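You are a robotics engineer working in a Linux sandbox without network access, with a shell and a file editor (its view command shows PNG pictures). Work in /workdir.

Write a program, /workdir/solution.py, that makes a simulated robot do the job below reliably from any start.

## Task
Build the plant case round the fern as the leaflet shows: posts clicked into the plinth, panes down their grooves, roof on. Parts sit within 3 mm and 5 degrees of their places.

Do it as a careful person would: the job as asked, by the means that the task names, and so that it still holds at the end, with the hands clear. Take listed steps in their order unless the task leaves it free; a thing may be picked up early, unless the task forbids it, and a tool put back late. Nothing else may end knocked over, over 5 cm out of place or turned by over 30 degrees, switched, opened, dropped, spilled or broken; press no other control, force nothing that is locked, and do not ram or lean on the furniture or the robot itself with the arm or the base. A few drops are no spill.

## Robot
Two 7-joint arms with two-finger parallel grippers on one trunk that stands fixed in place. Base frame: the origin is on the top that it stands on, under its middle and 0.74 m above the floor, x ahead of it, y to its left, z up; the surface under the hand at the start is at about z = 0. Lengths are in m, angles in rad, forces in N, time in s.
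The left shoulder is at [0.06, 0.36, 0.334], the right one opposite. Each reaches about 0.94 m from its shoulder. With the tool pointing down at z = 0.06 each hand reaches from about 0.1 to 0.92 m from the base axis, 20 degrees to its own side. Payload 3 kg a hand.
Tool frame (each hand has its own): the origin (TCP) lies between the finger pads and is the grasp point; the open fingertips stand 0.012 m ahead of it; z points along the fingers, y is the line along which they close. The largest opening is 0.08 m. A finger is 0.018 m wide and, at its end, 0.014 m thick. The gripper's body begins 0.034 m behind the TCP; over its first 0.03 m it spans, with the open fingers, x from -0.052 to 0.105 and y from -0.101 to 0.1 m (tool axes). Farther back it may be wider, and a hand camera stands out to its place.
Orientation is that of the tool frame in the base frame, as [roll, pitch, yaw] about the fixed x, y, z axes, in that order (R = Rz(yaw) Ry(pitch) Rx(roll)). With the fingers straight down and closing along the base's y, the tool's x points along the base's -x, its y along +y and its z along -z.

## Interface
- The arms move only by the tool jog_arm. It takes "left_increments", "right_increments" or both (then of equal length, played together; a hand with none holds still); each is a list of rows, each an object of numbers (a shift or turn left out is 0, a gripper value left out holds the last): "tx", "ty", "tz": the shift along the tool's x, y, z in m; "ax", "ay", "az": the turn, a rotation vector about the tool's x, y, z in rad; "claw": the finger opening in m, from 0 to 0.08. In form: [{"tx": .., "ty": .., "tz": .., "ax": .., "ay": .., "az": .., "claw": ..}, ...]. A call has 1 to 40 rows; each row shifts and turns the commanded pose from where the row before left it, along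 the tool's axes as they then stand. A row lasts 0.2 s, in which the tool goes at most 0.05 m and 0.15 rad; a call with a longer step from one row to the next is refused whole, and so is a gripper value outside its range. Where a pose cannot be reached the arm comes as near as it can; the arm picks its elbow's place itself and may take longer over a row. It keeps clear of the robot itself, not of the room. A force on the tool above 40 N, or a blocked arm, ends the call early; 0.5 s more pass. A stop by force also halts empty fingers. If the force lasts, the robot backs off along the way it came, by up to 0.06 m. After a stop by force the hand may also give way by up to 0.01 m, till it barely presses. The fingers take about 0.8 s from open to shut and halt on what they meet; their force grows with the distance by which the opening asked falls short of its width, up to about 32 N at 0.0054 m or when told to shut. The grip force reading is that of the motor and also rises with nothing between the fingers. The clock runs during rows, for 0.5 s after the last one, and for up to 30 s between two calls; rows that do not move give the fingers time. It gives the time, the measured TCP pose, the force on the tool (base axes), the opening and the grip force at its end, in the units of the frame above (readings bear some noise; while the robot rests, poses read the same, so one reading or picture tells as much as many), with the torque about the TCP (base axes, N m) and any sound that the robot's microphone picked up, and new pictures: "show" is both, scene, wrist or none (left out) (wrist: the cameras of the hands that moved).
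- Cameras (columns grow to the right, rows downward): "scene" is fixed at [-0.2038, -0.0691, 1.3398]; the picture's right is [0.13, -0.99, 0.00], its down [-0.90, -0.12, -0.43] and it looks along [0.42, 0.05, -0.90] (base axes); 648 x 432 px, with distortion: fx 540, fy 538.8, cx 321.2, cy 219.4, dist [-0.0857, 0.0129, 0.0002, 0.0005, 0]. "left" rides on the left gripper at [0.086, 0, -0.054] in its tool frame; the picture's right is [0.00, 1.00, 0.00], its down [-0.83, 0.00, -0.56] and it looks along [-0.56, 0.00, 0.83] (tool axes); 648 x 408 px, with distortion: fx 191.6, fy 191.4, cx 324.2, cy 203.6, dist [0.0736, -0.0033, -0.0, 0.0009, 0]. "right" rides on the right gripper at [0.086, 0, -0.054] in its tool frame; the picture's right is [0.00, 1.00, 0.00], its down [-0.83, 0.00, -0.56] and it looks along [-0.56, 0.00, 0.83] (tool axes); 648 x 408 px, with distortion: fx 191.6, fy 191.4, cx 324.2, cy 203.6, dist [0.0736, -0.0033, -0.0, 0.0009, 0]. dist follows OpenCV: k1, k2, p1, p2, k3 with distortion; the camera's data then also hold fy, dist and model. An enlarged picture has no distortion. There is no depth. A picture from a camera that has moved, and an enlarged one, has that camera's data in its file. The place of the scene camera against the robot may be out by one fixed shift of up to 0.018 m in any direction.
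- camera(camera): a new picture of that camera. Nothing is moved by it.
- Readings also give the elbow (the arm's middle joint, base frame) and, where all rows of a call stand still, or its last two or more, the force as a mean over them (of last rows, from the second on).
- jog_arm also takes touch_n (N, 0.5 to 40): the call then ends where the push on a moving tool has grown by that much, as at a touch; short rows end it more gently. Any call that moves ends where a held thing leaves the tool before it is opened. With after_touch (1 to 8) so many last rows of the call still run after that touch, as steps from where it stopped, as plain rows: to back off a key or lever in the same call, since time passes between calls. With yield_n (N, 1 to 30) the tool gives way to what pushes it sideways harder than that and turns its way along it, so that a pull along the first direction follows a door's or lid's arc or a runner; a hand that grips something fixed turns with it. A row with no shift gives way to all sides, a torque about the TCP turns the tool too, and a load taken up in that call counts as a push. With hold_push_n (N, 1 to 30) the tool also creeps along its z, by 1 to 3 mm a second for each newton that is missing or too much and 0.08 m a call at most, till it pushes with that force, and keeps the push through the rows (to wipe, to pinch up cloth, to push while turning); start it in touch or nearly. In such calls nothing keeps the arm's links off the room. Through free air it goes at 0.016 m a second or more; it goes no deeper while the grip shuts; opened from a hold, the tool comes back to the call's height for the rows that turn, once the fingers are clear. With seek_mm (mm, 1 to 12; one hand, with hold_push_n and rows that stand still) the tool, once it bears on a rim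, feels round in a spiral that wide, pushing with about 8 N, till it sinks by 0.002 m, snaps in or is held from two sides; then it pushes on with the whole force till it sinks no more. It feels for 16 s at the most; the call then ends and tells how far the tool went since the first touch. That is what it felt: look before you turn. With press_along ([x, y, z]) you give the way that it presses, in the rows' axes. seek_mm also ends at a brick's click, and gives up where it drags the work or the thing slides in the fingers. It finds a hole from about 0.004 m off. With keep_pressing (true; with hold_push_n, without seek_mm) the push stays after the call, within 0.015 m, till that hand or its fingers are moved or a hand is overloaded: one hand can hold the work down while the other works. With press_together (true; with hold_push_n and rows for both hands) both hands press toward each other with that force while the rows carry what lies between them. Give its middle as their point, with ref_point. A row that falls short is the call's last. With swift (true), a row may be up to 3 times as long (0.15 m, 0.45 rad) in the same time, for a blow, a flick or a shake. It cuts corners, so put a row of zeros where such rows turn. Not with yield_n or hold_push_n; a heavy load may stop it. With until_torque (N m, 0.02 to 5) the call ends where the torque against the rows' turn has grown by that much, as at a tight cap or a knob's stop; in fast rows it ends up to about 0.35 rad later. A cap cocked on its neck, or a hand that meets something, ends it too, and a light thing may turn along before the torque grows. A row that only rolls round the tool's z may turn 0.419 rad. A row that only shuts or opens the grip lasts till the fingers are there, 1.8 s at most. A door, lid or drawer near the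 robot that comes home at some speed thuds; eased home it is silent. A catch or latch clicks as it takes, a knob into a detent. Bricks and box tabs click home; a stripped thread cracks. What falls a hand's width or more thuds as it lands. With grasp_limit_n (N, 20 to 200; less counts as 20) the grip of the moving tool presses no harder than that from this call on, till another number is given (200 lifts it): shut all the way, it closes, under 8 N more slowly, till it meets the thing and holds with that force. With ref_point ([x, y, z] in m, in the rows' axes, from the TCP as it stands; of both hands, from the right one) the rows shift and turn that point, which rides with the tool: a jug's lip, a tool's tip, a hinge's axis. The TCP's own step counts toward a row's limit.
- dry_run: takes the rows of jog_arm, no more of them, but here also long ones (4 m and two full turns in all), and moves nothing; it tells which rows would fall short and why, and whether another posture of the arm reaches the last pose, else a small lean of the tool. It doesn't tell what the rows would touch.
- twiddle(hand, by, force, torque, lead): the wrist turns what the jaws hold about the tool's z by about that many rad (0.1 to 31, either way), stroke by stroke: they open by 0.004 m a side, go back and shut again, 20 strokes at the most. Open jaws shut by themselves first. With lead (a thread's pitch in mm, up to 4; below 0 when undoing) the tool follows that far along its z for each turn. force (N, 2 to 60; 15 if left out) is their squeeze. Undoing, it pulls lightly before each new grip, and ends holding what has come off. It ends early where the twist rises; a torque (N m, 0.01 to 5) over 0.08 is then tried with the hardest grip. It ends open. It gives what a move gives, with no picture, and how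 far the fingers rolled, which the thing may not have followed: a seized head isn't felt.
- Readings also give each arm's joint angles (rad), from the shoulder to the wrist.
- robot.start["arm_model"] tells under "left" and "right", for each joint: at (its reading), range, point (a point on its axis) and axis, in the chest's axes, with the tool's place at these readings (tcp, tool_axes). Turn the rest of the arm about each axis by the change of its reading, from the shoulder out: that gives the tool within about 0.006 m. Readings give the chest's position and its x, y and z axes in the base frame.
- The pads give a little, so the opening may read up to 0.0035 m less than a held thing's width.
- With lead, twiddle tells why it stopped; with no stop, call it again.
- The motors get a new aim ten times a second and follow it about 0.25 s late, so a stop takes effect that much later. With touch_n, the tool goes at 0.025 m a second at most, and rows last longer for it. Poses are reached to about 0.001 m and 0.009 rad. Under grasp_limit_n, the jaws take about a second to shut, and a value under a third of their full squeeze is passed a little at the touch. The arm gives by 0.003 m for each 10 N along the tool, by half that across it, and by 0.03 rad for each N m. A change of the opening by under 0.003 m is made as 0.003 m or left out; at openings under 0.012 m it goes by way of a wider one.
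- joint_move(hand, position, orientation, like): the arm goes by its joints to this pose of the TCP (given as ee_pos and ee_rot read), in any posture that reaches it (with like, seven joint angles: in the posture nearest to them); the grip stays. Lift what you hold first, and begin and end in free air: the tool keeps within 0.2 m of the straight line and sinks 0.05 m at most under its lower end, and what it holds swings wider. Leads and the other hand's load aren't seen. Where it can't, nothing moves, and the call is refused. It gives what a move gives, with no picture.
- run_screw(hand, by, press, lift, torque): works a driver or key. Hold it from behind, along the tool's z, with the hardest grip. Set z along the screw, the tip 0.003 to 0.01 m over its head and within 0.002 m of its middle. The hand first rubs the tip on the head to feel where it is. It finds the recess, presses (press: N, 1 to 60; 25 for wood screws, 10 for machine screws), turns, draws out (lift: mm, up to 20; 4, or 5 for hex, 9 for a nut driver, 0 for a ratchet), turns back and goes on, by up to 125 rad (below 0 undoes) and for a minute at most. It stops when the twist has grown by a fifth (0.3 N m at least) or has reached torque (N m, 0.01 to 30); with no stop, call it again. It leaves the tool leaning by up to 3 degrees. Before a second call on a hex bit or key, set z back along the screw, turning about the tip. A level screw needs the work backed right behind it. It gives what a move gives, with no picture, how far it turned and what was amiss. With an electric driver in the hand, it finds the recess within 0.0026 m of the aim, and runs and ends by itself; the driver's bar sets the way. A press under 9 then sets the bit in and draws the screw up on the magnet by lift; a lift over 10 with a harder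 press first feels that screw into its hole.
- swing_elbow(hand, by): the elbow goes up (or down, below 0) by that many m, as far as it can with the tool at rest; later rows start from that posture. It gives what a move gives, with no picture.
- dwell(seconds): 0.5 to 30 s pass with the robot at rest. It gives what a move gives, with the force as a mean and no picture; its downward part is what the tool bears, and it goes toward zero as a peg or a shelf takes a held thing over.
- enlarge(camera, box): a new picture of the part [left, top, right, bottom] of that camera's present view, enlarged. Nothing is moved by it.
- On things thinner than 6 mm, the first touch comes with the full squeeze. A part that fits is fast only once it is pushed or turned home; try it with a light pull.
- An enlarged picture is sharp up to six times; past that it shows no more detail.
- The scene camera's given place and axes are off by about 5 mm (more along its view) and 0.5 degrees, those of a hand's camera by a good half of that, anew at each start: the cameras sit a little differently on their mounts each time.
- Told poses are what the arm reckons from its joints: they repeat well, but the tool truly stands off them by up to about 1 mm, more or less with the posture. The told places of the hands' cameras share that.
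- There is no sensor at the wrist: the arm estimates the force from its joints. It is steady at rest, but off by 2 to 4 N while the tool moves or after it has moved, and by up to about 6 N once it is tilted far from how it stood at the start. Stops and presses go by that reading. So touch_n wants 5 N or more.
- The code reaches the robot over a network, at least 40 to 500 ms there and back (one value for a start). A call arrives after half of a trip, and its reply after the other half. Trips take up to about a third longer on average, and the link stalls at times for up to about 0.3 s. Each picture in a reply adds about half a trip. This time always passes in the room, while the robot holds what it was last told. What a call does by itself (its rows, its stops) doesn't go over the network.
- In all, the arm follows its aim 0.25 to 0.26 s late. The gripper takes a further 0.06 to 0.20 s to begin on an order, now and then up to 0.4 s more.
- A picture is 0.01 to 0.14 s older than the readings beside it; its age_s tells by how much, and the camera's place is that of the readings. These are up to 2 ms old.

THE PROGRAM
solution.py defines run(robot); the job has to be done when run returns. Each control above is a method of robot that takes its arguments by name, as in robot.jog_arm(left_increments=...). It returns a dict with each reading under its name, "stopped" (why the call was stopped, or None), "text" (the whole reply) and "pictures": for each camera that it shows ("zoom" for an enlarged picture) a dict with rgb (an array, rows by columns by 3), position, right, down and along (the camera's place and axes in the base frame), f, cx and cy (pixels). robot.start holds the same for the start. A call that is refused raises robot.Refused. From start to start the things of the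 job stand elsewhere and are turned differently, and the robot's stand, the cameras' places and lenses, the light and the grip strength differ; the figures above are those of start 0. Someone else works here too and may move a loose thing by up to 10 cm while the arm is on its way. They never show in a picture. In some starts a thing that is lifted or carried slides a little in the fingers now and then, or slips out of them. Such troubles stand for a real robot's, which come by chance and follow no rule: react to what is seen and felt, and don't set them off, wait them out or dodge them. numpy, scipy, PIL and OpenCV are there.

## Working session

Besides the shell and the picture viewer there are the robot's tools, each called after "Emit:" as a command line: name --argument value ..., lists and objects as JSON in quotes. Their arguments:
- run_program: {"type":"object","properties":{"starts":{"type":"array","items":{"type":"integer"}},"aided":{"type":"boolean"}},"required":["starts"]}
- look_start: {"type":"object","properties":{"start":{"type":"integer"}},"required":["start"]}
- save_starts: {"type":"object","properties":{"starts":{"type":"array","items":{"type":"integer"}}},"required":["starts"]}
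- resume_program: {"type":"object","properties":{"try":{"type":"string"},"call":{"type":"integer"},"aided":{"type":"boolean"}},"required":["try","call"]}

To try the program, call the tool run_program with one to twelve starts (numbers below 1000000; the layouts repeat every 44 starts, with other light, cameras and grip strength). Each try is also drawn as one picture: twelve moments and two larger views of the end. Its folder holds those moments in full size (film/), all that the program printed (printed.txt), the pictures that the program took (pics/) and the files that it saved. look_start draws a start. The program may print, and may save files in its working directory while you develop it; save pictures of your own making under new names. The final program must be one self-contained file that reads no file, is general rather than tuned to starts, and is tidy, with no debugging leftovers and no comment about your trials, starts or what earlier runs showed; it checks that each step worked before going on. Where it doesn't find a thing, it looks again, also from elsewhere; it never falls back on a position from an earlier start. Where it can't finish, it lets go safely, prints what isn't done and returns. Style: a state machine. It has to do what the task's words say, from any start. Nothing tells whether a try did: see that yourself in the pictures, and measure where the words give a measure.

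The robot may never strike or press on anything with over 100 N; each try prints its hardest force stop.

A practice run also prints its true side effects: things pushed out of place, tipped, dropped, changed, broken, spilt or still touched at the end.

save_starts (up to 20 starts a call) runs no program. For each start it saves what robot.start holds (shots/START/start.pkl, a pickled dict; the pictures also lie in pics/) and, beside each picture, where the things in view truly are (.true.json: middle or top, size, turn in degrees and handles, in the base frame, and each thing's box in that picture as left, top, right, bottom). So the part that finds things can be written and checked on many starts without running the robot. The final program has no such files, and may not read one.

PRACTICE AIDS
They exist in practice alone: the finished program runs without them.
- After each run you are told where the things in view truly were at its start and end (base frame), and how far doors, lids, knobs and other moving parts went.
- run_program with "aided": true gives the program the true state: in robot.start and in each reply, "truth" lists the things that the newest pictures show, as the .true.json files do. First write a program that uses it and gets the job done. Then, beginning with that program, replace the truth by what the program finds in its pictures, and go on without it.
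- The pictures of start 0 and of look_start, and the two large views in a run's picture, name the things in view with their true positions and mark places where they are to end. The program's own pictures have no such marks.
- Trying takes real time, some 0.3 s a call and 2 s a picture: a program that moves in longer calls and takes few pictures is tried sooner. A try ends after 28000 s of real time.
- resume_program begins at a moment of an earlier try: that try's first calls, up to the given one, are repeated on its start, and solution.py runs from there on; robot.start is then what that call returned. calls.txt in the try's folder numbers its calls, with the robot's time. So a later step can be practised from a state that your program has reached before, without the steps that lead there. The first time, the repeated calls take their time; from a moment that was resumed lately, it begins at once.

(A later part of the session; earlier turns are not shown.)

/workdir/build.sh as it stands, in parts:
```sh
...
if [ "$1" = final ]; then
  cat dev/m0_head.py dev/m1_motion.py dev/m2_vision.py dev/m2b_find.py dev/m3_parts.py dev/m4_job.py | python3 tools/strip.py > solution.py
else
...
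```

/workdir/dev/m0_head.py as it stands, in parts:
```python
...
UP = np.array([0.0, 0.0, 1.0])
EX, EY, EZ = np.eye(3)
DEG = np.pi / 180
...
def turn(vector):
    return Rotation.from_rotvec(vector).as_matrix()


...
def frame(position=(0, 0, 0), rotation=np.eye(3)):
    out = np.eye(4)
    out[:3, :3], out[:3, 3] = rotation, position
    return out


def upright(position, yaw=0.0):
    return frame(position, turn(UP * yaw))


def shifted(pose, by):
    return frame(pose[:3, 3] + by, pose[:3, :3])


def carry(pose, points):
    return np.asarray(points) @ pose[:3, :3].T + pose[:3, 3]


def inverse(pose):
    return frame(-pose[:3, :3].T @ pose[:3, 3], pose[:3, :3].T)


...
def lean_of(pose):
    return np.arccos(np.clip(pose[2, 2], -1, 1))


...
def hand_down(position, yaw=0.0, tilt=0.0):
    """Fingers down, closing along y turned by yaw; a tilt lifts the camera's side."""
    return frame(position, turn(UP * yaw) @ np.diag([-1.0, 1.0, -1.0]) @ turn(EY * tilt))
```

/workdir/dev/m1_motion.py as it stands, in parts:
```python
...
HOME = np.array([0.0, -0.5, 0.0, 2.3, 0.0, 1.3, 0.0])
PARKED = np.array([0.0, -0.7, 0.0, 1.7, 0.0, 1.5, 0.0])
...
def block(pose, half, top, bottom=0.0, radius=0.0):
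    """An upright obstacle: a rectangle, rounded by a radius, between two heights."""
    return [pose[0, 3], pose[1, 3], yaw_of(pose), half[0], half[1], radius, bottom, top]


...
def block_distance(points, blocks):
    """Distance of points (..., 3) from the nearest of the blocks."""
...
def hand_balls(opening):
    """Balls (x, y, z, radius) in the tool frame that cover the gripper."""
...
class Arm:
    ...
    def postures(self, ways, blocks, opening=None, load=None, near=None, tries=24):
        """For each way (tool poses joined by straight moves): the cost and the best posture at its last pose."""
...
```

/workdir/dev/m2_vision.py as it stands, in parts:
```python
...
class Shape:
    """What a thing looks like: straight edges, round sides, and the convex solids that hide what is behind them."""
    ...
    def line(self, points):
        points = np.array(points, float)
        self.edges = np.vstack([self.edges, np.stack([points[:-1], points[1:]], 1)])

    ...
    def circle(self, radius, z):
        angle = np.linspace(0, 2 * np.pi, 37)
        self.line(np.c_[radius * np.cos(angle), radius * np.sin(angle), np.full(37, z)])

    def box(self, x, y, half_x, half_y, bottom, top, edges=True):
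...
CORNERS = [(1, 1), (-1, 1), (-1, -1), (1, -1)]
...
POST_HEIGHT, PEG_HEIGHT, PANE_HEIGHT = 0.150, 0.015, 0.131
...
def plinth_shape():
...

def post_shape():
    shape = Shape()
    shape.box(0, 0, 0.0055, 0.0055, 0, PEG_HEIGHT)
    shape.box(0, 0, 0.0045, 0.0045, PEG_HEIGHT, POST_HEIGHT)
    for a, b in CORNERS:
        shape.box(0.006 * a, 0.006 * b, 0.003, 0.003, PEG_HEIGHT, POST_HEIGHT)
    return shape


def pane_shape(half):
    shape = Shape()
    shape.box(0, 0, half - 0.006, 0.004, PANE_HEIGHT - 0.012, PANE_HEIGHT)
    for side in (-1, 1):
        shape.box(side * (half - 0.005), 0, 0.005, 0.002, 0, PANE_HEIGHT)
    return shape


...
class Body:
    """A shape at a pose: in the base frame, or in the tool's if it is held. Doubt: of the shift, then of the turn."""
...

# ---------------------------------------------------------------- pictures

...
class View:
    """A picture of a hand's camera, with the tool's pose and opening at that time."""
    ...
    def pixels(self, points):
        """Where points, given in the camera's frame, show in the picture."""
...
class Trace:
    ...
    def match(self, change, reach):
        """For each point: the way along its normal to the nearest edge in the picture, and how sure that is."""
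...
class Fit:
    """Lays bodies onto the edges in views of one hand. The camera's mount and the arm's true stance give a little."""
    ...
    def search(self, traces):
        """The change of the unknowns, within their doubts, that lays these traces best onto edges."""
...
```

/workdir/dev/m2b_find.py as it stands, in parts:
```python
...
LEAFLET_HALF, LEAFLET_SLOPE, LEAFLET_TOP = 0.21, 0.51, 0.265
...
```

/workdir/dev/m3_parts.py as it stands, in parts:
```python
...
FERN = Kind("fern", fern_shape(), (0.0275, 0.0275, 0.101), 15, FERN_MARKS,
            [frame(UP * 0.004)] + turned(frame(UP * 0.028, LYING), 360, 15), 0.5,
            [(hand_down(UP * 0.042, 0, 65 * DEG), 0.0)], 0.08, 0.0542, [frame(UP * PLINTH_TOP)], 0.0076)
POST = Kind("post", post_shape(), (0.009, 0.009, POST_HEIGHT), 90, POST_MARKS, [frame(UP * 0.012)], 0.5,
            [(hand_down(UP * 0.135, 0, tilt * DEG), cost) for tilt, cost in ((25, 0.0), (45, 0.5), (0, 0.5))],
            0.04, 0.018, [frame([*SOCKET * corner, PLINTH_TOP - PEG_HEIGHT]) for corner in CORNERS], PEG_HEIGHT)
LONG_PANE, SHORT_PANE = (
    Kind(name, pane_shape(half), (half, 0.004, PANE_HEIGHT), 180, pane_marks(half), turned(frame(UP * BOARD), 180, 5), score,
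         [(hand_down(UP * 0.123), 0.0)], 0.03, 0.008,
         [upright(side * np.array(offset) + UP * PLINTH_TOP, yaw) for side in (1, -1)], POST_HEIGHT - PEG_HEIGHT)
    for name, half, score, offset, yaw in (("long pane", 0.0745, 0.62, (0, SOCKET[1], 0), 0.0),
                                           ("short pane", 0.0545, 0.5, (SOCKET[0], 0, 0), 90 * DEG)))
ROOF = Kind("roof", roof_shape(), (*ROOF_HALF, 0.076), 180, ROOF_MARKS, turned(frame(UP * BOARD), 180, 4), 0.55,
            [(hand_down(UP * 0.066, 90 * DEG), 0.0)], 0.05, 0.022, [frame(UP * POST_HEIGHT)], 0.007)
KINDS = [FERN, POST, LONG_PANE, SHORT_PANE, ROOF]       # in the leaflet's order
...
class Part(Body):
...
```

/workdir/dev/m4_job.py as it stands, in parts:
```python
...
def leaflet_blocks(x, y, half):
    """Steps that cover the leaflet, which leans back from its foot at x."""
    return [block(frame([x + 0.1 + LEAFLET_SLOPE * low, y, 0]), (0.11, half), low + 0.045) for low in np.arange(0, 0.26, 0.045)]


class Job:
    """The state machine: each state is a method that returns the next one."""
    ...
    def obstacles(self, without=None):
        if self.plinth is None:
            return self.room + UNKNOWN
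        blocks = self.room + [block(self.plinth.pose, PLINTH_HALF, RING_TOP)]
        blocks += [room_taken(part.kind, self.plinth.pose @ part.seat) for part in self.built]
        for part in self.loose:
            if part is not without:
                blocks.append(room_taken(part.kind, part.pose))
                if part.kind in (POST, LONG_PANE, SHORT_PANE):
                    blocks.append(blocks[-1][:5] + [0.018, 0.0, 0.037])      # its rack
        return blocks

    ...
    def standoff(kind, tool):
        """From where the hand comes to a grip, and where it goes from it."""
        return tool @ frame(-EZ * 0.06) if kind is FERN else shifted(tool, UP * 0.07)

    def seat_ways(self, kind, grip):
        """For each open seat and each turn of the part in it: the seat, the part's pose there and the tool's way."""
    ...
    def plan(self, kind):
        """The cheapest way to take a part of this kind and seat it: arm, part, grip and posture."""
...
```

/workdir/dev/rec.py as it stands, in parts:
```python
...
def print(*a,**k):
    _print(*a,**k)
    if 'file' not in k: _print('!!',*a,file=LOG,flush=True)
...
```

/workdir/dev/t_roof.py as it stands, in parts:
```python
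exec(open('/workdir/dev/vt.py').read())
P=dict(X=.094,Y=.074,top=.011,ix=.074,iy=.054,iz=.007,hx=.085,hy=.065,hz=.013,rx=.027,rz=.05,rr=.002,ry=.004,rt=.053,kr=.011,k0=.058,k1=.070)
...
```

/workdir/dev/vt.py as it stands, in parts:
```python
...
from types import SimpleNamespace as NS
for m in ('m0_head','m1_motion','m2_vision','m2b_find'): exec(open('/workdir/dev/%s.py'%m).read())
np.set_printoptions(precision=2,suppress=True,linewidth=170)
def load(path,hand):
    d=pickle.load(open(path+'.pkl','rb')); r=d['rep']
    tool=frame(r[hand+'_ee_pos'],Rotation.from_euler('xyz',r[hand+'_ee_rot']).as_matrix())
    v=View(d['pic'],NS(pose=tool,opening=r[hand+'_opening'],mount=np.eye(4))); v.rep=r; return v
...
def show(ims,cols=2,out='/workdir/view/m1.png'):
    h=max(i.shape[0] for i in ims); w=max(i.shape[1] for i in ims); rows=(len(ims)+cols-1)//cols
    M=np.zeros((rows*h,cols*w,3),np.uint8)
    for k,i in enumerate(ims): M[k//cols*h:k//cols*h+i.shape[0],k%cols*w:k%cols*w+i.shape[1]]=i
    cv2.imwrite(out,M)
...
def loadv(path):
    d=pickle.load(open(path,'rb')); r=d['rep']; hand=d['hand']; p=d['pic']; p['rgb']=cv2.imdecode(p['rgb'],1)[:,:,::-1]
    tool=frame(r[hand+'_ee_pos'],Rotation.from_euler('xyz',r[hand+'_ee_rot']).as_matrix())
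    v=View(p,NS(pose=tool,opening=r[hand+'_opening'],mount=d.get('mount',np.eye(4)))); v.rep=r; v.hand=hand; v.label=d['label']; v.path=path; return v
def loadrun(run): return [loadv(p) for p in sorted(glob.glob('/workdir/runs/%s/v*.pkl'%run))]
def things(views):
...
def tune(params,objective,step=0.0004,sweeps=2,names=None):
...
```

Emit:
run_program --starts '[37,0,1]' --aided true

```text
start 37: the program ran to its end; ended at 244 s after 173 calls; force stops 0; side effects: pc post1 is still touched; picture: runs/016_start37/film.png
truly, at the start (base frame, m): slate plinth middle [0.397, 0.018, 0.015], turned 12.0 degrees; potted button fern middle [0.243, -0.222, 0.06], turned 120.0 degrees; long pane middle [0.489, -0.325, 0.075], turned -90.0 degrees; short pane middle [0.324, -0.325, 0.075], turned -90.0 degrees; short pane middle [0.379, -0.325, 0.075], turned -90.0 degrees; long pane middle [0.434, -0.325, 0.075], turned -90.0 degrees; hipped roof middle [0.452, 0.303, 0.047], turned 175.0 degrees; corner post middle [0.263, 0.402, 0.087], turned -91.0 degrees; corner post middle [0.262, 0.332, 0.087], turned -91.0 degrees; corner post middle [0.26, 0.262, 0.087], turned -91.0 degrees; corner post middle [0.259, 0.192, 0.087], turned -91.0 degrees; case leaflet middle [0.641, -0.006, 0.133], turned -90.0 degrees; potted snake plant middle [0.652, 0.535, 0.289], turned 90.0 degrees; right case parts board middle [0.37, -0.325, 0.019], turned -90.0 degrees; left case parts board middle [0.366, 0.295, 0.014], turned -91.0 degrees; yellow cloth middle [0.447, 0.598, 0.025], its own corners [[0.515, 0.663, 0.001], [0.461, 0.578, 0.001], [0.366, 0.466, 0.001], [0.409, 0.691, 0.004]], 25% lying open
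truly, at the end (base frame, m): slate plinth middle [0.405, 0.01, 0.015], turned 6.0 degrees; potted button fern middle [0.406, 0.01, 0.073], turned 125.0 degrees; long pane middle [0.489, -0.325, 0.075], turned -90.0 degrees; short pane middle [0.324, -0.325, 0.075], turned -90.0 degrees; short pane middle [0.379, -0.325, 0.075], turned -90.0 degrees; long pane middle [0.434, -0.325, 0.075], turned -90.0 degrees; hipped roof middle [0.452, 0.303, 0.047], turned 175.0 degrees; corner post middle [0.263, 0.402, 0.087], turned -91.0 degrees; corner post middle [0.465, 0.095, 0.129], turned -168.0 degrees; corner post middle [0.478, 0.078, 0.082], turned -174.0 degrees; corner post middle [0.49, -0.041, 0.082], turned 6.0 degrees; case leaflet middle [0.641, -0.006, 0.133], turned -90.0 degrees; left case parts board middle [0.366, 0.295, 0.014], turned -91.0 degrees
check: the post does not sit in its seat
check: the post does not sit in its seat
line_up: the case is not where it was seen
not done: post, post, post, post, long pane, long pane, short pane, short pane, roof
t 244.1 calls 173 cpu 36

start 0: the program ran to its end; ended at 250 s after 150 calls; force stops 0; side effects: none; picture: runs/016_start0/film.png
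truly, at the start (base frame, m): slate plinth middle [0.354, -0.064, 0.015], turned -98.0 degrees; potted button fern middle [0.302, -0.24, 0.06], turned -35.0 degrees; long pane middle [0.489, -0.375, 0.075], turned -90.0 degrees; short pane middle [0.324, -0.375, 0.075], turned -90.0 degrees; short pane middle [0.379, -0.375, 0.075], turned -90.0 degrees; long pane middle [0.434, -0.375, 0.075], turned -90.0 degrees; hipped roof middle [0.471, 0.279, 0.047], turned -99.0 degrees; corner post middle [0.247, 0.35, 0.087], turned -93.0 degrees; corner post middle [0.243, 0.28, 0.087], turned -93.0 degrees; corner post middle [0.239, 0.21, 0.087], turned -93.0 degrees; corner post middle [0.235, 0.14, 0.087], turned -93.0 degrees; case leaflet middle [0.64, -0.07, 0.133], turned -90.0 degrees; potted snake plant middle [0.652, 0.485, 0.289], turned 90.0 degrees; right case parts board middle [0.37, -0.375, 0.019], turned -90.0 degrees; left case parts board middle [0.346, 0.239, 0.014], turned -93.0 degrees; yellow cloth middle [0.447, 0.548, 0.025], its own corners [[0.515, 0.613, 0.001], [0.461, 0.528, 0.001], [0.366, 0.416, 0.001], [0.409, 0.641, 0.004]], 25% lying open
truly, at the end (base frame, m): slate plinth middle [0.354, -0.064, 0.015], turned -99.0 degrees; potted button fern middle [0.355, -0.065, 0.073], turned 16.0 degrees; long pane middle [0.489, -0.375, 0.075], turned -90.0 degrees; short pane middle [0.324, -0.375, 0.075], turned -90.0 degrees; short pane middle [0.379, -0.375, 0.075], turned -90.0 degrees; long pane middle [0.434, -0.375, 0.075], turned -90.0 degrees; hipped roof middle [0.471, 0.279, 0.047], turned -99.0 degrees; corner post middle [0.247, 0.35, 0.087], turned -93.0 degrees; corner post middle [0.243, 0.28, 0.087], turned -93.0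 degrees; corner post middle [0.426, 0.006, 0.082], turned 171.0 degrees; corner post middle [0.401, -0.153, 0.082], turned -9.0 degrees; case leaflet middle [0.64, -0.07, 0.133], turned -90.0 degrees; left case parts board middle [0.346, 0.239, 0.014], turned -93.0 degrees; right case parts board middle [0.37, -0.375, 0.019], turned -90.0 degrees
approach: it found no way there; nothing moved
check: the post does not sit in its seat
check: the post does not sit in its seat
not done: post, post, post, post, long pane, long pane, short pane, short pane, roof
t 248.9 calls 150 cpu 34

start 1: the program ran to its end; ended at 103 s after 58 calls; force stops 0; side effects: none; picture: runs/016_start1/film.png
truly, at the start (base frame, m): slate plinth middle [0.385, -0.036, 0.015], turned 32.0 degrees; potted button fern middle [0.14, -0.202, 0.027], turned -103.0 degrees; long pane middle [0.489, -0.325, 0.075], turned -90.0 degrees; short pane middle [0.324, -0.325, 0.075], turned -90.0 degrees; short pane middle [0.379, -0.325, 0.075], turned -90.0 degrees; long pane middle [0.434, -0.325, 0.075], turned -90.0 degrees; hipped roof middle [0.407, 0.324, 0.047], turned -18.0 degrees; corner post middle [0.258, 0.394, 0.087], turned -95.0 degrees; corner post middle [0.252, 0.324, 0.087], turned -95.0 degrees; corner post middle [0.247, 0.254, 0.087], turned -95.0 degrees; corner post middle [0.241, 0.184, 0.087], turned -95.0 degrees; case leaflet middle [0.64, -0.02, 0.133], turned -90.0 degrees; right case parts board middle [0.37, -0.325, 0.019], turned -90.0 degrees; potted snake plant middle [0.652, 0.535, 0.289], turned 90.0 degrees; left case parts board middle [0.354, 0.281, 0.014], turned -95.0 degrees
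truly, at the end (base frame, m): slate plinth middle [0.385, -0.036, 0.015], turned 32.0 degrees; potted button fern middle [0.14, -0.202, 0.027], turned -103.0 degrees; long pane middle [0.489, -0.325, 0.075], turned -90.0 degrees; short pane middle [0.324, -0.325, 0.075], turned -90.0 degrees; short pane middle [0.379, -0.325, 0.075], turned -90.0 degrees; long pane middle [0.434, -0.325, 0.075], turned -90.0 degrees; hipped roof middle [0.407, 0.324, 0.047], turned -18.0 degrees; corner post middle [0.258, 0.394, 0.087], turned -95.0 degrees; corner post middle [0.252, 0.324, 0.087], turned -95.0 degrees; corner post middle [0.247, 0.254, 0.087], turned -95.0 degrees; corner post middle [0.241, 0.184, 0.087], turned -95.0 degrees; case leaflet middle [0.64, -0.02, 0.133], turned -90.0 degrees; right case parts board middle [0.37, -0.325, 0.019], turned -90.0 degrees
solution.py:1360: UserWarning: Gimbal lock detected. Setting third angle to zero since it is not possible to uniquely determine all angles.
  print('  #',*[_s(x) for x in a],file=LOG,flush=True)
approach: no arm can take the fern and seat it
approach: no arm can take the fern and seat it
approach: no arm can take the fern and seat it
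not done: fern, post, post, post, post, long pane, long pane, short pane, short pane, roof
t 102.4 calls 58 cpu 32
```

```bash
cd /workdir && cat > tools/lg.py <<'EOF'
#!/usr/bin/env python3
# lg.py RUN [from] [to] [-a]: condensed log (notes only unless -a)
import sys,re
a=[x for x in sys.argv[1:] if x[0]!='-']; run=a[0]; lo=int(a[1]) if len(a)>1 else 0; hi=int(a[2]) if len(a)>2 else 10**9
n=0
for l in open('/workdir/runs/%s/log.txt'%run):
    m=re.match(r'(\d+) ',l)
    if m: n=int(m.group(1))
    if not lo<=n<=hi: continue
    if 'found' in l and '-f' not in sys.argv: continue
    if m and '-a' not in sys.argv and not re.search('HEARD|stopped|REFUSED|left the',l): continue
    l=re.sub(r'\s+',' ',l).replace('[ ','[').replace(' ]',']').replace('the force on the tool changed by as much as was asked','touch')
    print(('' if m else '%d'%n)+l[:230])
EOF
chmod +x tools/lg.py; tools/lg.py 016_start37 0 125; tools/lg.py 016_start37 0 30 -f | grep found | tail -10
```

```text
22 # calibrated right <case [396.4 16.4 -0.4] rot [-0.1 0. 11.77] sup 0.58/105> [-4.3 1.5 -6.7] rot [-0.01 -0.22 -0.06] 
22 truth slate plinth [0.397, 0.018, 0.015] yaw 12.0 tilt 0 mine-true [-0.6 -1.6 -0.4] yaw 11.8 tilt 0.1 
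31 # calibrated left <case [396.9 18.1 -0.6] rot [-0.15 -0.02 11.81] sup 0.70/114> [-1.1 3.4 -2.4] rot [0.03 0.02 0.05] 
31 truth slate plinth [0.397, 0.018, 0.015] yaw 12.0 tilt 0 mine-true [-0.1 0.1 -0.6] yaw 11.8 tilt 0.1 
31 # plan fern right 4.0820 
38 # sight <fern [243.1 -222.9 8.2] rot [-0.19 -0.02 60.] sup 0.60/0> 
38 truth potted button fern [0.243, -0.222, 0.06] yaw 120.0 tilt 0 mine-true [-0. -0.8 -1.3] yaw 60.0 tilt 0.2 
40 # sight <fern [243.1 -223. 8.2] rot [-0.24 0.04 60.] sup 0.58/0> 
40 truth potted button fern [0.243, -0.222, 0.06] yaw 120.0 tilt 0 mine-true [-0. -0.9 -1.3] yaw 60.0 tilt 0.2 
46 # both <case [397.1 17.2 -0.4] rot [-0.15 -0.02 11.77] sup 0.29/8> <fern held [-37.9 0. 18.1] rot [179.99 65.12 180.] sup 0.27/6> 
46 truth slate plinth [0.397, 0.018, 0.015] yaw 12.0 tilt 0 mine-true [0.1 -0.8 -0.4] yaw 11.8 tilt 0.2 
46 truth potted button fern [0.397, 0.018, 0.111] yaw 131.0 tilt 0 mine-true [-0.2 -0.4 -1.3] yaw 71.9 tilt 0.2 
48 # both <case [397. 16.9 -0.7] rot [-0.17 -0.03 11.78] sup 0.47/13> <fern held [-37.9 0. 18.1] rot [179.98 65.17 179.99] sup 0.26/6> 
48 truth slate plinth [0.397, 0.018, 0.015] yaw 12.0 tilt 0 mine-true [0. -1. -0.7] yaw 11.8 tilt 0.2 
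48 truth potted button fern [0.397, 0.018, 0.087] yaw 131.0 tilt 0 mine-true [-0.2 -0.8 -1.2] yaw 71.9 tilt 0.2 
51 lower jog right t 82.2 [0.3977, 0.0183, 0.0632] [-3.128, -1.142, -1.902] F [-1.3, 1.1, 2.8] o 0.0542 {'touch_n': 6} stopped in row 5 (right hand): touch 
51 # lowered -0.0001 
55 # check <case [396.9 16.9 -0.6] rot [-0.16 -0.06 11.78] sup 0.52/48> <fern [397.8 18.1 21.2] rot [-0.11 -0.69 71.73] sup 0.50/52> [1.3 -0.6 -0.3] rot [0.02 -0.8 0.] 
55 truth slate plinth [0.397, 0.018, 0.015] yaw 12.0 tilt 0 mine-true [-0.2 -1. -0.6] yaw 11.8 tilt 0.2 
55 truth potted button fern [0.398, 0.018, 0.073] yaw 131.0 tilt 0 mine-true [-0.5 -0.5 -1.3] yaw 71.7 tilt 0.7 
55 # plan post left 1.1221 
61 # sight <post [258.6 192.2 10.] rot [0.04 -0.02 -91.42] sup 0.59/0> 
61 truth corner post [0.259, 0.192, 0.087] yaw -91.0 tilt 0 mine-true [-0.5 0.2 -2.] yaw -91.4 tilt 0.0 
69 # both <case [396.3 17.8 -0.8] rot [-0.12 -0.01 11.76] sup 0.65/35> <post held [-57.8 -0.4 124.4] rot [179.96 24.28 -179.77] sup 0.56/38> 
69 truth slate plinth [0.397, 0.018, 0.015] yaw 12.0 tilt 0 mine-true [-0.8 -0.2 -0.8] yaw 11.8 tilt 0.1 
69 truth corner post [0.488, -0.026, 0.128] yaw 12.0 tilt 0 mine-true [0.6 0.5 -4.] yaw 11.5 tilt 0.8 
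77 # both <case [396. 17.7 -1.2] rot [-0.09 0.01 11.76] sup 0.61/32> <post held [-58.4 -0.3 125.5] rot [-179.92 24.21 -179.38] sup 0.57/38> 
77 truth slate plinth [0.397, 0.018, 0.015] yaw 12.0 tilt 0 mine-true [-1. -0.2 -1.2] yaw 11.8 tilt 0.1 
77 truth corner post [0.485, -0.024, 0.107] yaw 12.0 tilt 1 mine-true [1.4 0.4 -5.3] yaw 11.7 tilt 0.4 
80 lower jog left t 121.9 [0.485, -0.0254, 0.1414] [3.135, -0.422, -2.925] F [-1.4, 0.7, 3.3] o 0.018 {'touch_n': 6} stopped in row 7 (left hand): touch 
80 # lowered -0.0029 
81 click jog left t 123.6 [0.4861, -0.0263, 0.1416] [3.129, -0.422, -2.923] F [-2.1, -0.4, 4.8] o 0.018 {'touch_n': 18} stopped in row 6 (left hand): touch 
82 click jog left t 125.9 [0.4881, -0.024, 0.14] [3.14, -0.421, -2.928] F [-2.2, 0.0, 5.1] o 0.018 {'touch_n': 26} stopped in row 9 (left hand): touch HEARD snap 
86 # check <case [396.3 17.9 -1.2] rot [-0.06 0.02 11.78] sup 0.62/31> <post [489.7 -23.8 1.9] rot [-0.03 -0.43 11.79] sup 0.61/55> [2.9 0.1 -4.] rot [0.03 -0.45 0.01] 
86 truth slate plinth [0.397, 0.018, 0.015] yaw 12.0 tilt 0 mine-true [-0.7 -0.1 -1.2] yaw 11.8 tilt 0.1 
86 truth corner post [0.488, -0.024, 0.082] yaw 12.0 tilt 0 mine-true [1.1 0.1 -5.1] yaw 11.8 tilt 0.4 
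86!! check: the post does not sit in its seat 
101 # plan post right 1.3432 
105 # sight <post [259.8 259.8 9.9] rot [-0.02 0.02 -91.6] sup 0.51/0> 
105 truth corner post [0.26, 0.262, 0.087] yaw -91.0 tilt 0 mine-true [-0.1 -2.2 -2.1] yaw -91.6 tilt 0.0 
113 # both <case [396.2 16.8 -0.7] rot [-0.1 0.08 11.63] sup 0.36/36> <post held [-57. 0.8 124.9] rot [179.99 24.23 -179.76] sup 0.48/50> 
113 truth slate plinth [0.397, 0.018, 0.015] yaw 12.0 tilt 0 mine-true [-0.8 -1.1 -0.7] yaw 11.6 tilt 0.1 
113 truth corner post [0.464, 0.094, 0.128] yaw -168.0 tilt 0 mine-true [-2.4 -1.6 -4.2] yaw -168.3 tilt 0.8 
116 # both <case [396.4 17.1 -0.1] rot [-0.1 0.14 11.77] sup 0.28/33> <post held [-57.4 1.2 125.3] rot [-179.95 24.12 -179.79] sup 0.45/53> 
116 truth slate plinth [0.397, 0.018, 0.015] yaw 12.0 tilt 0 mine-true [-0.6 -0.9 -0.1] yaw 11.8 tilt 0.2 
116 truth corner post [0.465, 0.093, 0.107] yaw -168.0 tilt 1 mine-true [-2.5 -1.4 -5.] yaw -168.4 tilt 0.1 
122 lower jog right t 178.8 [0.4641, 0.0944, 0.1536] [3.14, -0.419, 0.207] F [-2.7, 0.4, -1.8] o 0.018 {'touch_n': 6} stopped in row 5 (right hand): touch 
122 # lowered 0.0092 
125 # both <case [396.6 16.8 -0.1] rot [-0.12 0.14 11.75] sup 0.32/35> <post held [-58.4 1.4 124.8] rot [-179.83 24.65 -179.65] sup 0.47/53> 
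125 truth slate plinth [0.397, 0.018, 0.015] yaw 12.0 tilt 0 mine-true [-0.4 -1.1 -0.1] yaw 11.8 tilt 0.2 
125 truth corner post [0.465, 0.094, 0.113] yaw -168.0 tilt 1 mine-true [-2.4 -1.8 -4.4] yaw -168.6 tilt 0.7 
16 # found roof 0.8249 [450. 300. 9.] rot [0. 0. 176.] 
16 # found long pane 0.7887 [486. -321. 9.] rot [0. 0. 90.] 
16 # found long pane 0.7014 [432. -324. 9.] rot [0. 0. 90.] 
16 # found short pane 0.7766 [375. -321. 9.] rot [0. 0. 90.] 
16 # found short pane 0.6606 [321. -321. 9.] rot [0. 0. 90.] 
16 # found post 0.9020 [258. 195. 12.] rot [0. 0. 0.] 
16 # found post 0.8485 [264. 396. 12.] rot [0. 0. 0.] 
16 # found post 0.8345 [255. 333. 12.] rot [0. 0. 0.] 
16 # found post 0.7551 [258. 264. 12.] rot [0. 0. 0.] 
16 # found fern 0.6380 [249. -216. 4.] rot [0. 0. 0.] 
```

```bash
cd /workdir && cat > dev/vt2.py <<'EOF'
exec(open('/workdir/dev/vt.py').read())
for m in ('m3_parts',): exec(open('/workdir/dev/%s.py'%m).read())
KIND={k.name:k for k in KINDS}
def lv(run,n):
    p='/workdir/runs/%s/v%03d.pkl'%(run,n); v=loadv(p); v.state=pickle.load(open(p,'rb'))['state']; v.n=n; return v
def lvs(run,label=None):
    out=[]
    for p in sorted(glob.glob('/workdir/runs/%s/v*.pkl'%run)):
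        d=pickle.load(open(p,'rb'))
        if label is None or d['label'] in label: out.append(lv(run,int(p[-7:-4])))
    return out
def logged(run,n,scale=1):
    v=lv(run,n); im=cv2.resize(v.rgb[:,:,::-1].astype(np.uint8),None,fx=scale,fy=scale,interpolation=cv2.INTER_CUBIC)
    for k in range(n,n+3):
        try: F=pickle.load(open('/workdir/runs/%s/f%03d.pkl'%(run,k),'rb'))
        except FileNotFoundError: continue
        hit=False
        for m,px,g in F:
            if m==n:
                hit=True
                for p,s in zip(px,g):
                    q=np.round((p+.5)*scale-.5).astype(int); im[q[1],q[0]]=im[q[1],q[0]+1]=(0,255,255) if s>.4 else (255,0,255)
        if hit: break
    cv2.putText(im,'%s %d %s'%(run,n,v.label),(4,14),0,.45,(255,255,0)); return im
EOF
cat > tools/ov.py <<'EOF'
#!/usr/bin/env python3
# ov.py RUN n n ... (or RUN:n) -> view/m1.png with logged fit overlay
exec(open('/workdir/dev/vt2.py').read())
run=None; ims=[]
for a in sys.argv[1:]:
    if '_' in a: run=a
    else: ims.append(logged(run,int(a)))
show(ims,2)
EOF
chmod +x tools/ov.py; tools/ov.py 016_start37 61 76 77 86
```

```text
(no output)
```

View /workdir/view/m1.png

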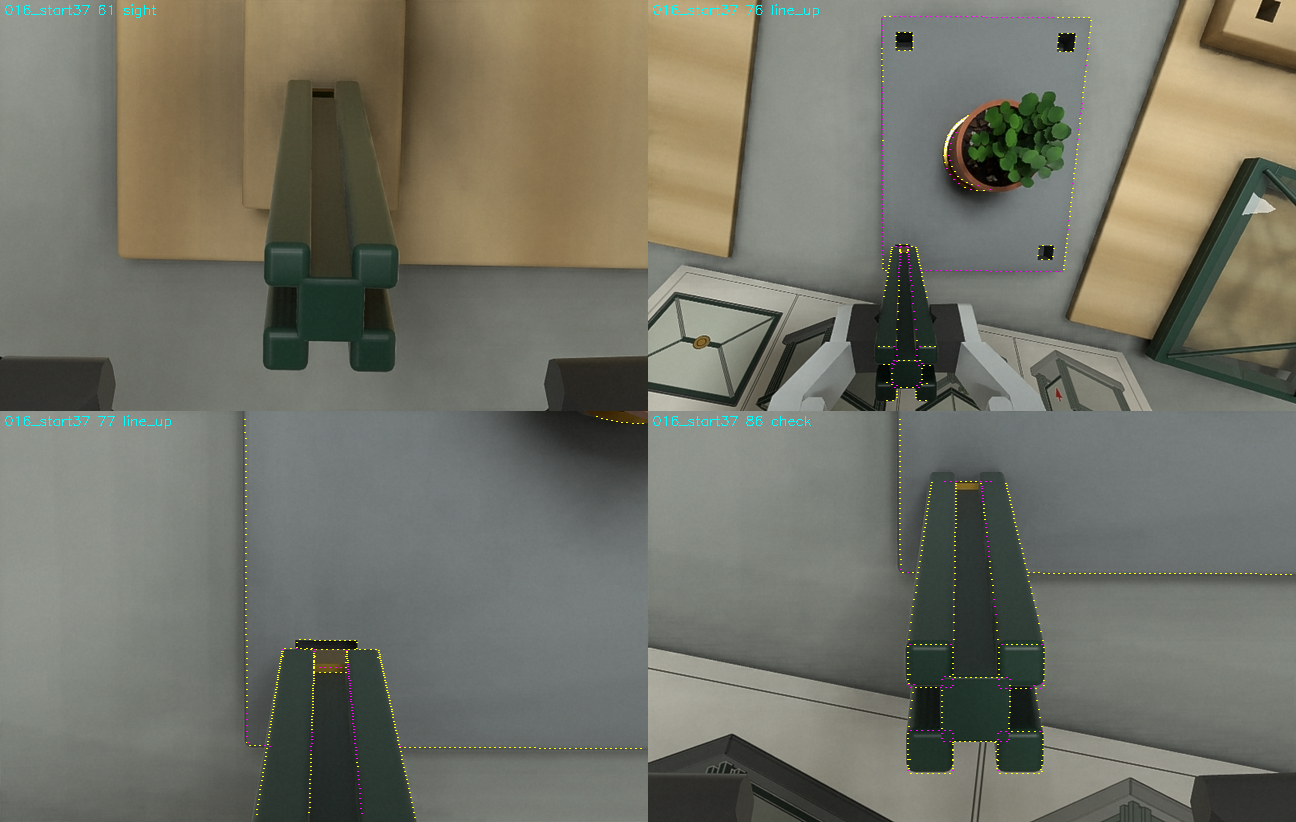

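```bash
cd /workdir && cat > dev/t_post.py <<'EOF'
exec(open('/workdir/dev/vt2.py').read())
P=dict(out=.0088,gr=.0031,core=.0044,top=.1497,sh=.0152,peg=.0055,ctop=.1497)
def pshape(p):
    s=Shape(); s.box(0,0,p['peg'],p['peg'],0,PEG_HEIGHT); s.box(0,0,p['core'],p['core'],PEG_HEIGHT,p['ctop'],edges=False)
    for k in range(4):
        R=turn(UP*k*90*DEG); s.line([R@(p['core'],y,p['ctop']) for y in (-.0025,.0025)])
    c,h=(p['out']+p['gr'])/2,(p['out']-p['gr'])/2
    for a,b in CORNERS: s.box(c*a,c*b,h,h,p['sh'],p['top'])
    return s
sets=[]
for run in ('016_start37','016_start0'):
    for v in lvs(run,('sight','check')):
        st=v.state['part']
        if st[0]!='post' or v.focal[0]<500: continue
        pose=st[1].copy(); pose[2,3]=.012 if v.label=='sight' else .007
        T=min([t for t in v.rep['truth'] if t['name']=='corner post'],key=lambda t:np.linalg.norm(t['centre']-pose[:3,3]))
        pose=upright([*T['centre'][:2],pose[2,3]],T['yaw']*DEG); sets.append(([v],pose))
print(len(sets))
def run(p,verbose=False,dz=0.0002):
    tot=0
    for V,pose in sets:
        b=Body(pshape(p),pose.copy(),np.array([.001,.001,dz,.004,.004,.01])); f=Fit(V,[b]).run(); tot+=b.support*b.seen
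        if verbose: print(V[0].label,V[0].hand,'d',(b.pose[:3,3]-pose[:3,3])*1000,'lean %.2f sup %.2f seen %.1f'%(lean_of(b.pose)/DEG,b.support,b.seen))
    return tot
tune(P,run,step=0.00012,sweeps=2,names=['out','gr','core'])
tune(P,run,step=0.0006,sweeps=1,names=['top','sh','ctop'])
tune(P,run,step=0.0001,sweeps=1,names=['out','gr','core'])
run(P,True,0.003)
EOF
time python3 dev/t_post.py
```

```text
12
out 8.73 (276.2 275.2 264.8) | gr 2.86 (285.2 276.6 268.4) | core 4.48 (283.4 286.9 287.4) | 
out 8.72 (283.3 287.7 282.2) | gr 2.87 (282.6 287.7 284.3) | core 4.48 (285.5 286.9 285.3) | 
top 148.50 (292.7 286.9 281.8) | sh 15.30 (281.4 285.9 283.6) | ctop 148.80 (288.5 284.9 277.8) | 
out 8.78 (277.0 285.0 285.4) | gr 2.89 (282.3 286.0 284.2) | core 4.48 (284.2 286.1 284.1) | 
sight left d [-0.46  0.75  0.19] lean 0.16 sup 0.64 seen 40.7
check left d [-1.14 -0.57  0.01] lean 0.18 sup 0.65 seen 41.4
sight right d [-0.2  -1.37  0.62] lean 0.07 sup 0.56 seen 41.1
check right d [-0.99 -1.09  0.71] lean 0.07 sup 0.55 seen 24.2
check right d [-0.47 -0.95  1.23] lean 0.13 sup 0.58 seen 41.5
sight right d [-0.77 -1.51  0.68] lean 0.08 sup 0.54 seen 40.4
sight left d [-0.08  0.02  1.72] lean 0.24 sup 0.69 seen 47.2
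sight left d [-0.31 -0.28  1.07] lean 0.12 sup 0.66 seen 40.1
check left d [0.15 1.12 0.65] lean 0.17 sup 0.61 seen 40.8
sight right d [ 1.32 -0.38  0.12] lean 0.23 sup 0.63 seen 41.2
check right d [ 0.18 -0.82  0.88] lean 0.08 sup 0.61 seen 28.5
check right d [ 0.54 -0.95  1.33] lean 0.04 sup 0.62 seen 41.9
real	0m35.732s
user	0m46.229s
sys	0m0.742s
```

```bash
cd /workdir && tools/lg.py 016_start0 0 60 -a | grep -B3 -A1 REFUSED | cut -c1-200; tools/lg.py 016_start1 0 35 -f | grep -E "fern|calib"
```

```text
16 # found fern 0.7285 [192. -216. 28.] rot [-165. 90. 0.] 
22 # calibrated right <case [386. -35.5 -0.] rot [-0.07 0.1 32.1] sup 0.69/119> [0.7 1.6 0.2] rot [0.05 0.04 -0.03] 
31 # calibrated left <case [385.3 -36.2 0.1] rot [-0.12 0.07 32.15] sup 0.67/123> [2.6 -3.9 -0.3] rot [-0.03 -0.06 -0.12] 
31 # found fern 0.7631 [186. -216. 28.] rot [-165. 90. 0.] 
31!! approach: no arm can take the fern and seat it 
```

```bash
cd /workdir && python3 - <<'EOF'
p='dev/m2_vision.py'; s=open(p).read()
a=s.index("def post_shape"); b=s.index("def pane_shape")
s=s[:a]+'''def post_shape():
    """Four bars round a core, on a peg; their bevels make them look a little short and thin."""
    shape = Shape()
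    shape.box(0, 0, 0.0055, 0.0055, 0, PEG_HEIGHT)
    shape.box(0, 0, 0.0045, 0.0045, PEG_HEIGHT, 0.149, edges=False)
    for a, b in CORNERS:
        shape.box(0.00585 * a, 0.00585 * b, 0.00295, 0.00295, 0.0153, 0.149)
    for quarter in range(4):
        shape.line(carry(upright((0, 0, 0.149), quarter * 90 * DEG), [(0.0045, -0.0025, 0), (0.0045, 0.0025, 0)]))
    return shape


'''+s[b:]
open(p,'w').write(s)
EOF
tools/lg.py 016_start0 -a | grep -B4 -A2 REFUSED | cut -c1-220
```

```text
(no output)
```

```bash
cd /workdir && cat > dev/fake2.py <<'EOF'
import pickle,time,sys,json
for m in ('m0_head','m1_motion','m2_vision','m2b_find','m3_parts','m4_job'): exec(open('/workdir/dev/%s.py'%m).read())
np.set_printoptions(precision=3,suppress=True,linewidth=170)
from types import SimpleNamespace as NS
def TRACE(*a): pass
NM={'potted button fern':FERN,'corner post':POST,'hipped roof':ROOF,'long pane':LONG_PANE,'short pane':SHORT_PANE}
def truth(i):
    th={}
    for c in ['scene','left','right']:
        for t in json.load(open(f'/workdir/shots/{i}/pics/000_{c}.true.json'))['things']:
            th.setdefault(t['name'],{})[tuple(t['centre'])]=t
    return {k:list(v.values()) for k,v in th.items()}
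def fakejob(i):
    j=Job(NS(start=pickle.load(open(f'/workdir/shots/{i}/start.pkl','rb')))); th=truth(i); j.th=th
    for a in j.arms: j.reply[a.hand+'_joint angles']=PARKED.tolist()
    tp=lambda t: upright([*t['centre'][:2],t['foot_top_z'][0]],t['yaw']*DEG)
    j.plinth=Body(plinth_shape(),tp(th['slate plinth'][0])); l=th['case leaflet'][0]['centre']
    j.room=leaflet_blocks(l[0]-.088,l[1],LEAFLET_HALF+.08)+[block(frame([0.65, max(0.55, th['hipped roof'][0]['centre'][1] + 0.23), 0]), (0.05, 0.07), 0.6, radius=0.085)]
    for n,k in NM.items():
        for t in th.get(n,[]):
            pose=tp(t)
            if k is FERN and t['tilt']>30: pose=upright(t['centre'],(t['yaw']-90)*DEG)@frame(rotation=turn(EY*t['tilt']*DEG))@frame(-EZ*.0505)
            j.loose.append(Part(k,pose))
    return j
EOF
cat > /tmp/t.py <<'EOF'
exec(open('/workdir/dev/fake2.py').read())
for i in (1,2,6,7,14,16,19,33,43):
  j=fakejob(i); f=[p for p in j.loose if p.kind is FERN][0]; t=j.th['potted button fern'][0]
  for flip in (0,1):
    P=f.pose if not flip else f.pose@frame(EZ*.101,turn(EX*np.pi))
    if flip and i in(1,16): continue
    out=[]
    for tilt in (60,65,72,78,90,110,125):
        G=hand_down(UP*.042,0,tilt*DEG); c=[]
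        for arm in j.arms:
            poses=[P@upright((0,0,0),y*DEG) for y in range(0,360,15)]; poses=[p for p in poses if (p@G)[2,2]<-.6]
            ways=[[shifted(p@G,UP*.05),p@G,j.standoff(FERN,p@G)] for p in poses]
            c.append(arm.postures(ways,j.obstacles(f),opening=.08,tries=16)[0].min())
        out.append('%d:%.0f/%.0f'%(tilt,*c))
    print(i,t['centre'][:2],'dir %4.0f'%(np.arctan2(P[1,2],P[0,2])/DEG),' '.join(out))
j=fakejob(1)
for tilt in (60,65,72,78,84):
    G=hand_down(UP*.042,0,tilt*DEG); print(tilt,[a.postures([w for _,_,w in j.seat_ways(FERN,G)],j.obstacles(),opening=.08,near=HOME)[0].min() for a in j.arms])
EOF
python3 /tmp/t.py
```

```text
1 [0.14, -0.202] dir  167 60:inf/inf 65:inf/inf 72:inf/inf 78:inf/inf 90:inf/inf 110:2/inf 125:2/inf
2 [0.234, -0.143] dir  -76 60:inf/inf 65:inf/inf 72:inf/inf 78:inf/inf 90:inf/inf 110:inf/inf 125:inf/inf
2 [0.234, -0.143] dir  104 60:inf/3 65:3/4 72:3/5 78:3/4 90:2/4 110:2/inf 125:2/inf
6 [0.158, -0.23] dir  -15 60:inf/inf 65:inf/inf 72:inf/inf 78:inf/inf 90:inf/inf 110:inf/inf 125:inf/inf
6 [0.158, -0.23] dir  165 60:inf/inf 65:inf/inf 72:inf/inf 78:inf/inf 90:inf/inf 110:3/inf 125:2/inf
7 [0.152, -0.202] dir -180 60:inf/inf 65:inf/inf 72:inf/inf 78:inf/inf 90:3/inf 110:2/inf 125:2/4
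7 [0.152, -0.202] dir    0 60:3/inf 65:3/inf 72:3/inf 78:3/inf 90:3/inf 110:inf/inf 125:inf/inf
14 [0.136, -0.202] dir  173 60:inf/inf 65:inf/inf 72:inf/inf 78:inf/inf 90:inf/inf 110:2/inf 125:2/inf
14 [0.136, -0.202] dir   -7 60:3/inf 65:inf/inf 72:inf/inf 78:inf/inf 90:inf/inf 110:inf/inf 125:inf/inf
16 [0.29, -0.155] dir  -88 60:2/3 65:2/3 72:2/2 78:2/2 90:2/2 110:3/2 125:inf/inf
19 [0.251, -0.149] dir   91 60:3/3 65:2/3 72:2/4 78:2/3 90:2/4 110:2/inf 125:2/inf
19 [0.251, -0.149] dir  -89 60:3/inf 65:3/4 72:3/4 78:3/3 90:3/5 110:4/3 125:inf/inf
33 [0.128, -0.126] dir -172 60:inf/inf 65:inf/inf 72:inf/inf 78:inf/inf 90:3/inf 110:2/3 125:2/2
33 [0.128, -0.126] dir    8 60:inf/inf 65:inf/inf 72:3/inf 78:3/5 90:inf/inf 110:inf/inf 125:inf/inf
43 [0.12, -0.234] dir    5 60:inf/inf 65:inf/inf 72:inf/inf 78:inf/inf 90:inf/inf 110:inf/inf 125:inf/inf
43 [0.12, -0.234] dir -175 60:inf/inf 65:inf/inf 72:inf/inf 78:inf/inf 90:inf/inf 110:inf/inf 125:2/inf
60 [np.float64(1.1646296914889784), np.float64(1.0902057125964482)]
65 [np.float64(2.3450053415195384), np.float64(2.1798421496326603)]
72 [np.float64(inf), np.float64(inf)]
78 [np.float64(inf), np.float64(inf)]
84 [np.float64(inf), np.float64(inf)]
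```

```bash
cd /workdir && sed -i 's/block(self.plinth.pose, PLINTH_HALF, RING_TOP)/block(self.plinth.pose, PLINTH_HALF, PLINTH_TOP)/' dev/m4_job.py && cat > /tmp/t.py <<'EOF'
exec(open('/workdir/dev/fake2.py').read())
for i in (1,2,6,7,14,16,19,33,43):
  j=fakejob(i); f=[p for p in j.loose if p.kind is FERN][0]; t=j.th['potted button fern'][0]
  for flip in (0,1):
    P=f.pose if not flip else f.pose@frame(EZ*.101,turn(EX*np.pi))
    if flip and i in(1,16): continue
    out=[]
    for tilt,cam in ((62,0),(70,0),(90,0),(110,0),(130,0),(65,1),(90,1),(110,1),(130,1)):
        G=hand_down(UP*.042,0,tilt*DEG)@upright((0,0,0),cam*np.pi); c=[]
        for arm in j.arms:
            poses=[P@upright((0,0,0),y*DEG) for y in range(0,360,15)]; poses=[p for p in poses if (p@G)[2,2]<-.6]
            ways=[[shifted(p@G,UP*.05),p@G,j.standoff(FERN,p@G)] for p in poses]
            c.append(arm.postures(ways,j.obstacles(f),opening=.08,tries=16)[0].min())
        out.append(('%d%s:%.0f/%.0f'%(tilt,"'"*cam,*c)).replace('inf','-'))
    print(i,t['centre'][:2],'dir %4.0f'%(np.arctan2(P[1,2],P[0,2])/DEG),' '.join(out))
for tilt in (60,65,72,78,84):
    G=hand_down(UP*.042,0,tilt*DEG); print(tilt,[a.postures([w for _,_,w in j.seat_ways(FERN,G)],j.obstacles(),opening=.08,near=HOME)[0].min().round(1) for a in j.arms])
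out=[]
for i in range(44):
    j=fakejob(i); F=[p for p in j.loose if p.kind is FERN]
    if not F or lean_of(F[0].pose)>.5: continue
    try: r=j.plan(FERN); out.append('%d:%s'%(i,r[0].hand[0]))
    except Trouble: out.append('%d:NONE'%i)
print(out)
EOF
python3 /tmp/t.py; grep -n "REFUSED" -B3 runs/016_start0/log.txt | cut -c1-200; grep -n -i "no way" -B3 runs/016_start0/calls.txt | cut -c1-300 | head
```

```text
1 [0.14, -0.202] dir  167 62:-/- 70:-/- 90:-/- 110:2/- 130:2/- 65':-/- 90':-/- 110':3/- 130':-/-
2 [0.234, -0.143] dir  -76 62:-/- 70:-/- 90:-/- 110:-/- 130:-/- 65':-/- 90':-/- 110':-/- 130':-/-
2 [0.234, -0.143] dir  104 62:3/- 70:3/4 90:2/5 110:2/- 130:2/- 65':3/2 90':3/4 110':3/- 130':-/-
6 [0.158, -0.23] dir  -15 62:-/- 70:-/- 90:-/- 110:-/- 130:-/- 65':-/- 90':-/- 110':-/- 130':-/-
6 [0.158, -0.23] dir  165 62:-/- 70:-/- 90:-/- 110:3/- 130:2/4 65':-/- 90':-/- 110':3/- 130':-/-
7 [0.152, -0.202] dir -180 62:-/- 70:-/- 90:3/5 110:2/- 130:2/4 65':-/- 90':3/- 110':3/- 130':-/-
7 [0.152, -0.202] dir    0 62:3/- 70:3/- 90:3/- 110:-/- 130:-/- 65':2/- 90':3/- 110':-/- 130':-/-
14 [0.136, -0.202] dir  173 62:-/- 70:-/- 90:-/- 110:2/- 130:-/- 65':-/- 90':-/- 110':3/- 130':-/-
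14 [0.136, -0.202] dir   -7 62:3/- 70:-/- 90:-/- 110:-/- 130:-/- 65':-/- 90':-/- 110':-/- 130':-/-
97-    truth slate plinth [0.354, -0.064, 0.015] yaw -98.0 tilt 0 mine-true [ 0.6 -0.3  0.5] yaw 81.5 tilt 0.0
98-    truth potted button fern [0.355, -0.065, 0.073] yaw 16.0 tilt 0 mine-true [-0.1  0.3 -0.2] yaw -158.5 tilt 2.2
99-  # plan post left 0.8416
100:60 approach joint_move REFUSED it found no way there; nothing movedTraceback (most recent call last):
  File "/tmp/t.py", line 13, in <module>
    c.append(arm.postures(ways,j.obstacles(f),opening=.08,tries=16)[0].min())
             ~~~~~~~~~~~~^^^^^^^^^^^^^^^^^^^^^^^^^^^^^^^^^^^^^^^^^^
  File "<string>", line 178, in postures
  File "<string>", line 97, in solve
IndexError: too many indices for array: array is 1-dimensional, but 2 were indexed
```

```bash
cd /workdir && cat > /tmp/t.py <<'EOF'
exec(open('/workdir/dev/fake2.py').read())
for i in (2,6):
  j=fakejob(i); F=[p for p in j.loose if p.kind is FERN]; f=F[0]; print(len(F),j.th['potted button fern'], j.th['short pane'][0]['centre'], j.plinth.pose[:3,3])
  G=hand_down(UP*.042,0,90*DEG)
  for y in (0,180):
    T=f.pose@upright((0,0,0),y*DEG)@G; print(y,T[:3,3],T[:3,2])
    if T[2,2]>0: continue
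    B=hand_balls(.08); at=carry(T,B[:,:3]); print('floor',(at[:,2]-B[:,3]).min(),[(k,round((block_distance(at,[b])-B[:,3]).min(),3)) for k,b in enumerate(j.obstacles(f)) if (block_distance(at,[b])-B[:,3]).min()<.02])
EOF
python3 /tmp/t.py; sed -n 55,64p runs/016_start0/calls.txt | cut -c1-250;  tools/lg.py 016_start0 57 60 -a | grep -v truth
```

```text
1 [{'name': 'potted button fern', 'centre': [0.234, -0.143, 0.027], 'size': [0.055, 0.055, 0.101], 'yaw': 14.0, 'tilt': 90, 'foot_top_z': [-0.005, 0.059]}] [0.324, -0.375, 0.075] [ 0.355 -0.043  0.   ]
0 [ 0.232 -0.135  0.027] [-0.  0.  1.]
180 [ 0.232 -0.135  0.027] [-0. -0. -1.]
floor 0.013999999999999993 [(7, np.float64(-0.004))]
1 [{'name': 'potted button fern', 'centre': [0.158, -0.23, 0.027], 'size': [0.055, 0.055, 0.101], 'yaw': 75.0, 'tilt': 92, 'foot_top_z': [-0.007, 0.061]}] [0.324, -0.375, 0.075] [ 0.394 -0.068  0.   ]
0 [ 0.15  -0.228  0.027] [ 0.034 -0.009  0.999]
180 [ 0.15  -0.228  0.027] [-0.034  0.009 -0.999]
floor 0.014298473240913967 []
55 103.0 s jog_arm
56 104.5 s jog_arm
57 105.9 s jog_arm
58 106.2 s enlarge
59 106.7 s enlarge
60 111.3 s jog_arm
61 113.1 s jog_arm
62 115.9 s joint_move
63 116.2 s camera
64 118.4 s joint_move
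57 release jog left t 105.9 [0.3043, -0.0844, 0.0894] [-3.141, -1.133, 0.375] F [1.7, 0.1, 2.0] o 0.0799 
58 check enlarge {'camera': 'left', 'box': [68, 98, 561, 408]} 
59 check enlarge {'camera': 'left', 'box': [190, 106, 456, 273]} 
59 # check <case [354.6 -64.3 0.5] rot [0.03 -0.03 81.48] sup 0.69/50> <fern [353. -64.7 22.3] rot [-0.81 -2.03 -158.46] sup 0.73/52> [1.7 -0.2 -0.1] rot [-0.77 -2.02 0.] 
59 # plan post left 0.8416 
```

```bash
cd /workdir && cat > /tmp/t.py <<'EOF'
exec(open('/workdir/dev/fake2.py').read())
import cv2
ims=[]
for i in (1,2,6,7,14,16,19,33,43):
    t=truth(i)['potted button fern'][0]; d=pickle.load(open(f'shots/{i}/start.pkl','rb')); p=d['pictures']['scene']
    j=fakejob(i); v=View(p,j.arms[0]); u=v.pixels(carry(inverse(v.told),t['centre'])).astype(int)
    a=(t['yaw']-90)*DEG; w=v.pixels(carry(inverse(v.told),np.array(t['centre'])+.07*np.array([np.cos(a),np.sin(a),0])))
    im=cv2.resize(p['rgb'][u[1]-40:u[1]+40,u[0]-40:u[0]+40,::-1],None,fx=2.5,fy=2.5); cv2.circle(im,tuple(((w-u+40)*2.5).astype(int).tolist()),4,(255,0,255),-1); cv2.putText(im,str(i),(5,20),0,.7,(0,255,255),2); ims.append(im)
cv2.imwrite('view/m1.png',np.vstack([np.hstack(ims[:5]),np.hstack(ims[5:]+[ims[0]*0])]))
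EOF
python3 /tmp/t.py
```

```text
(no output)
```

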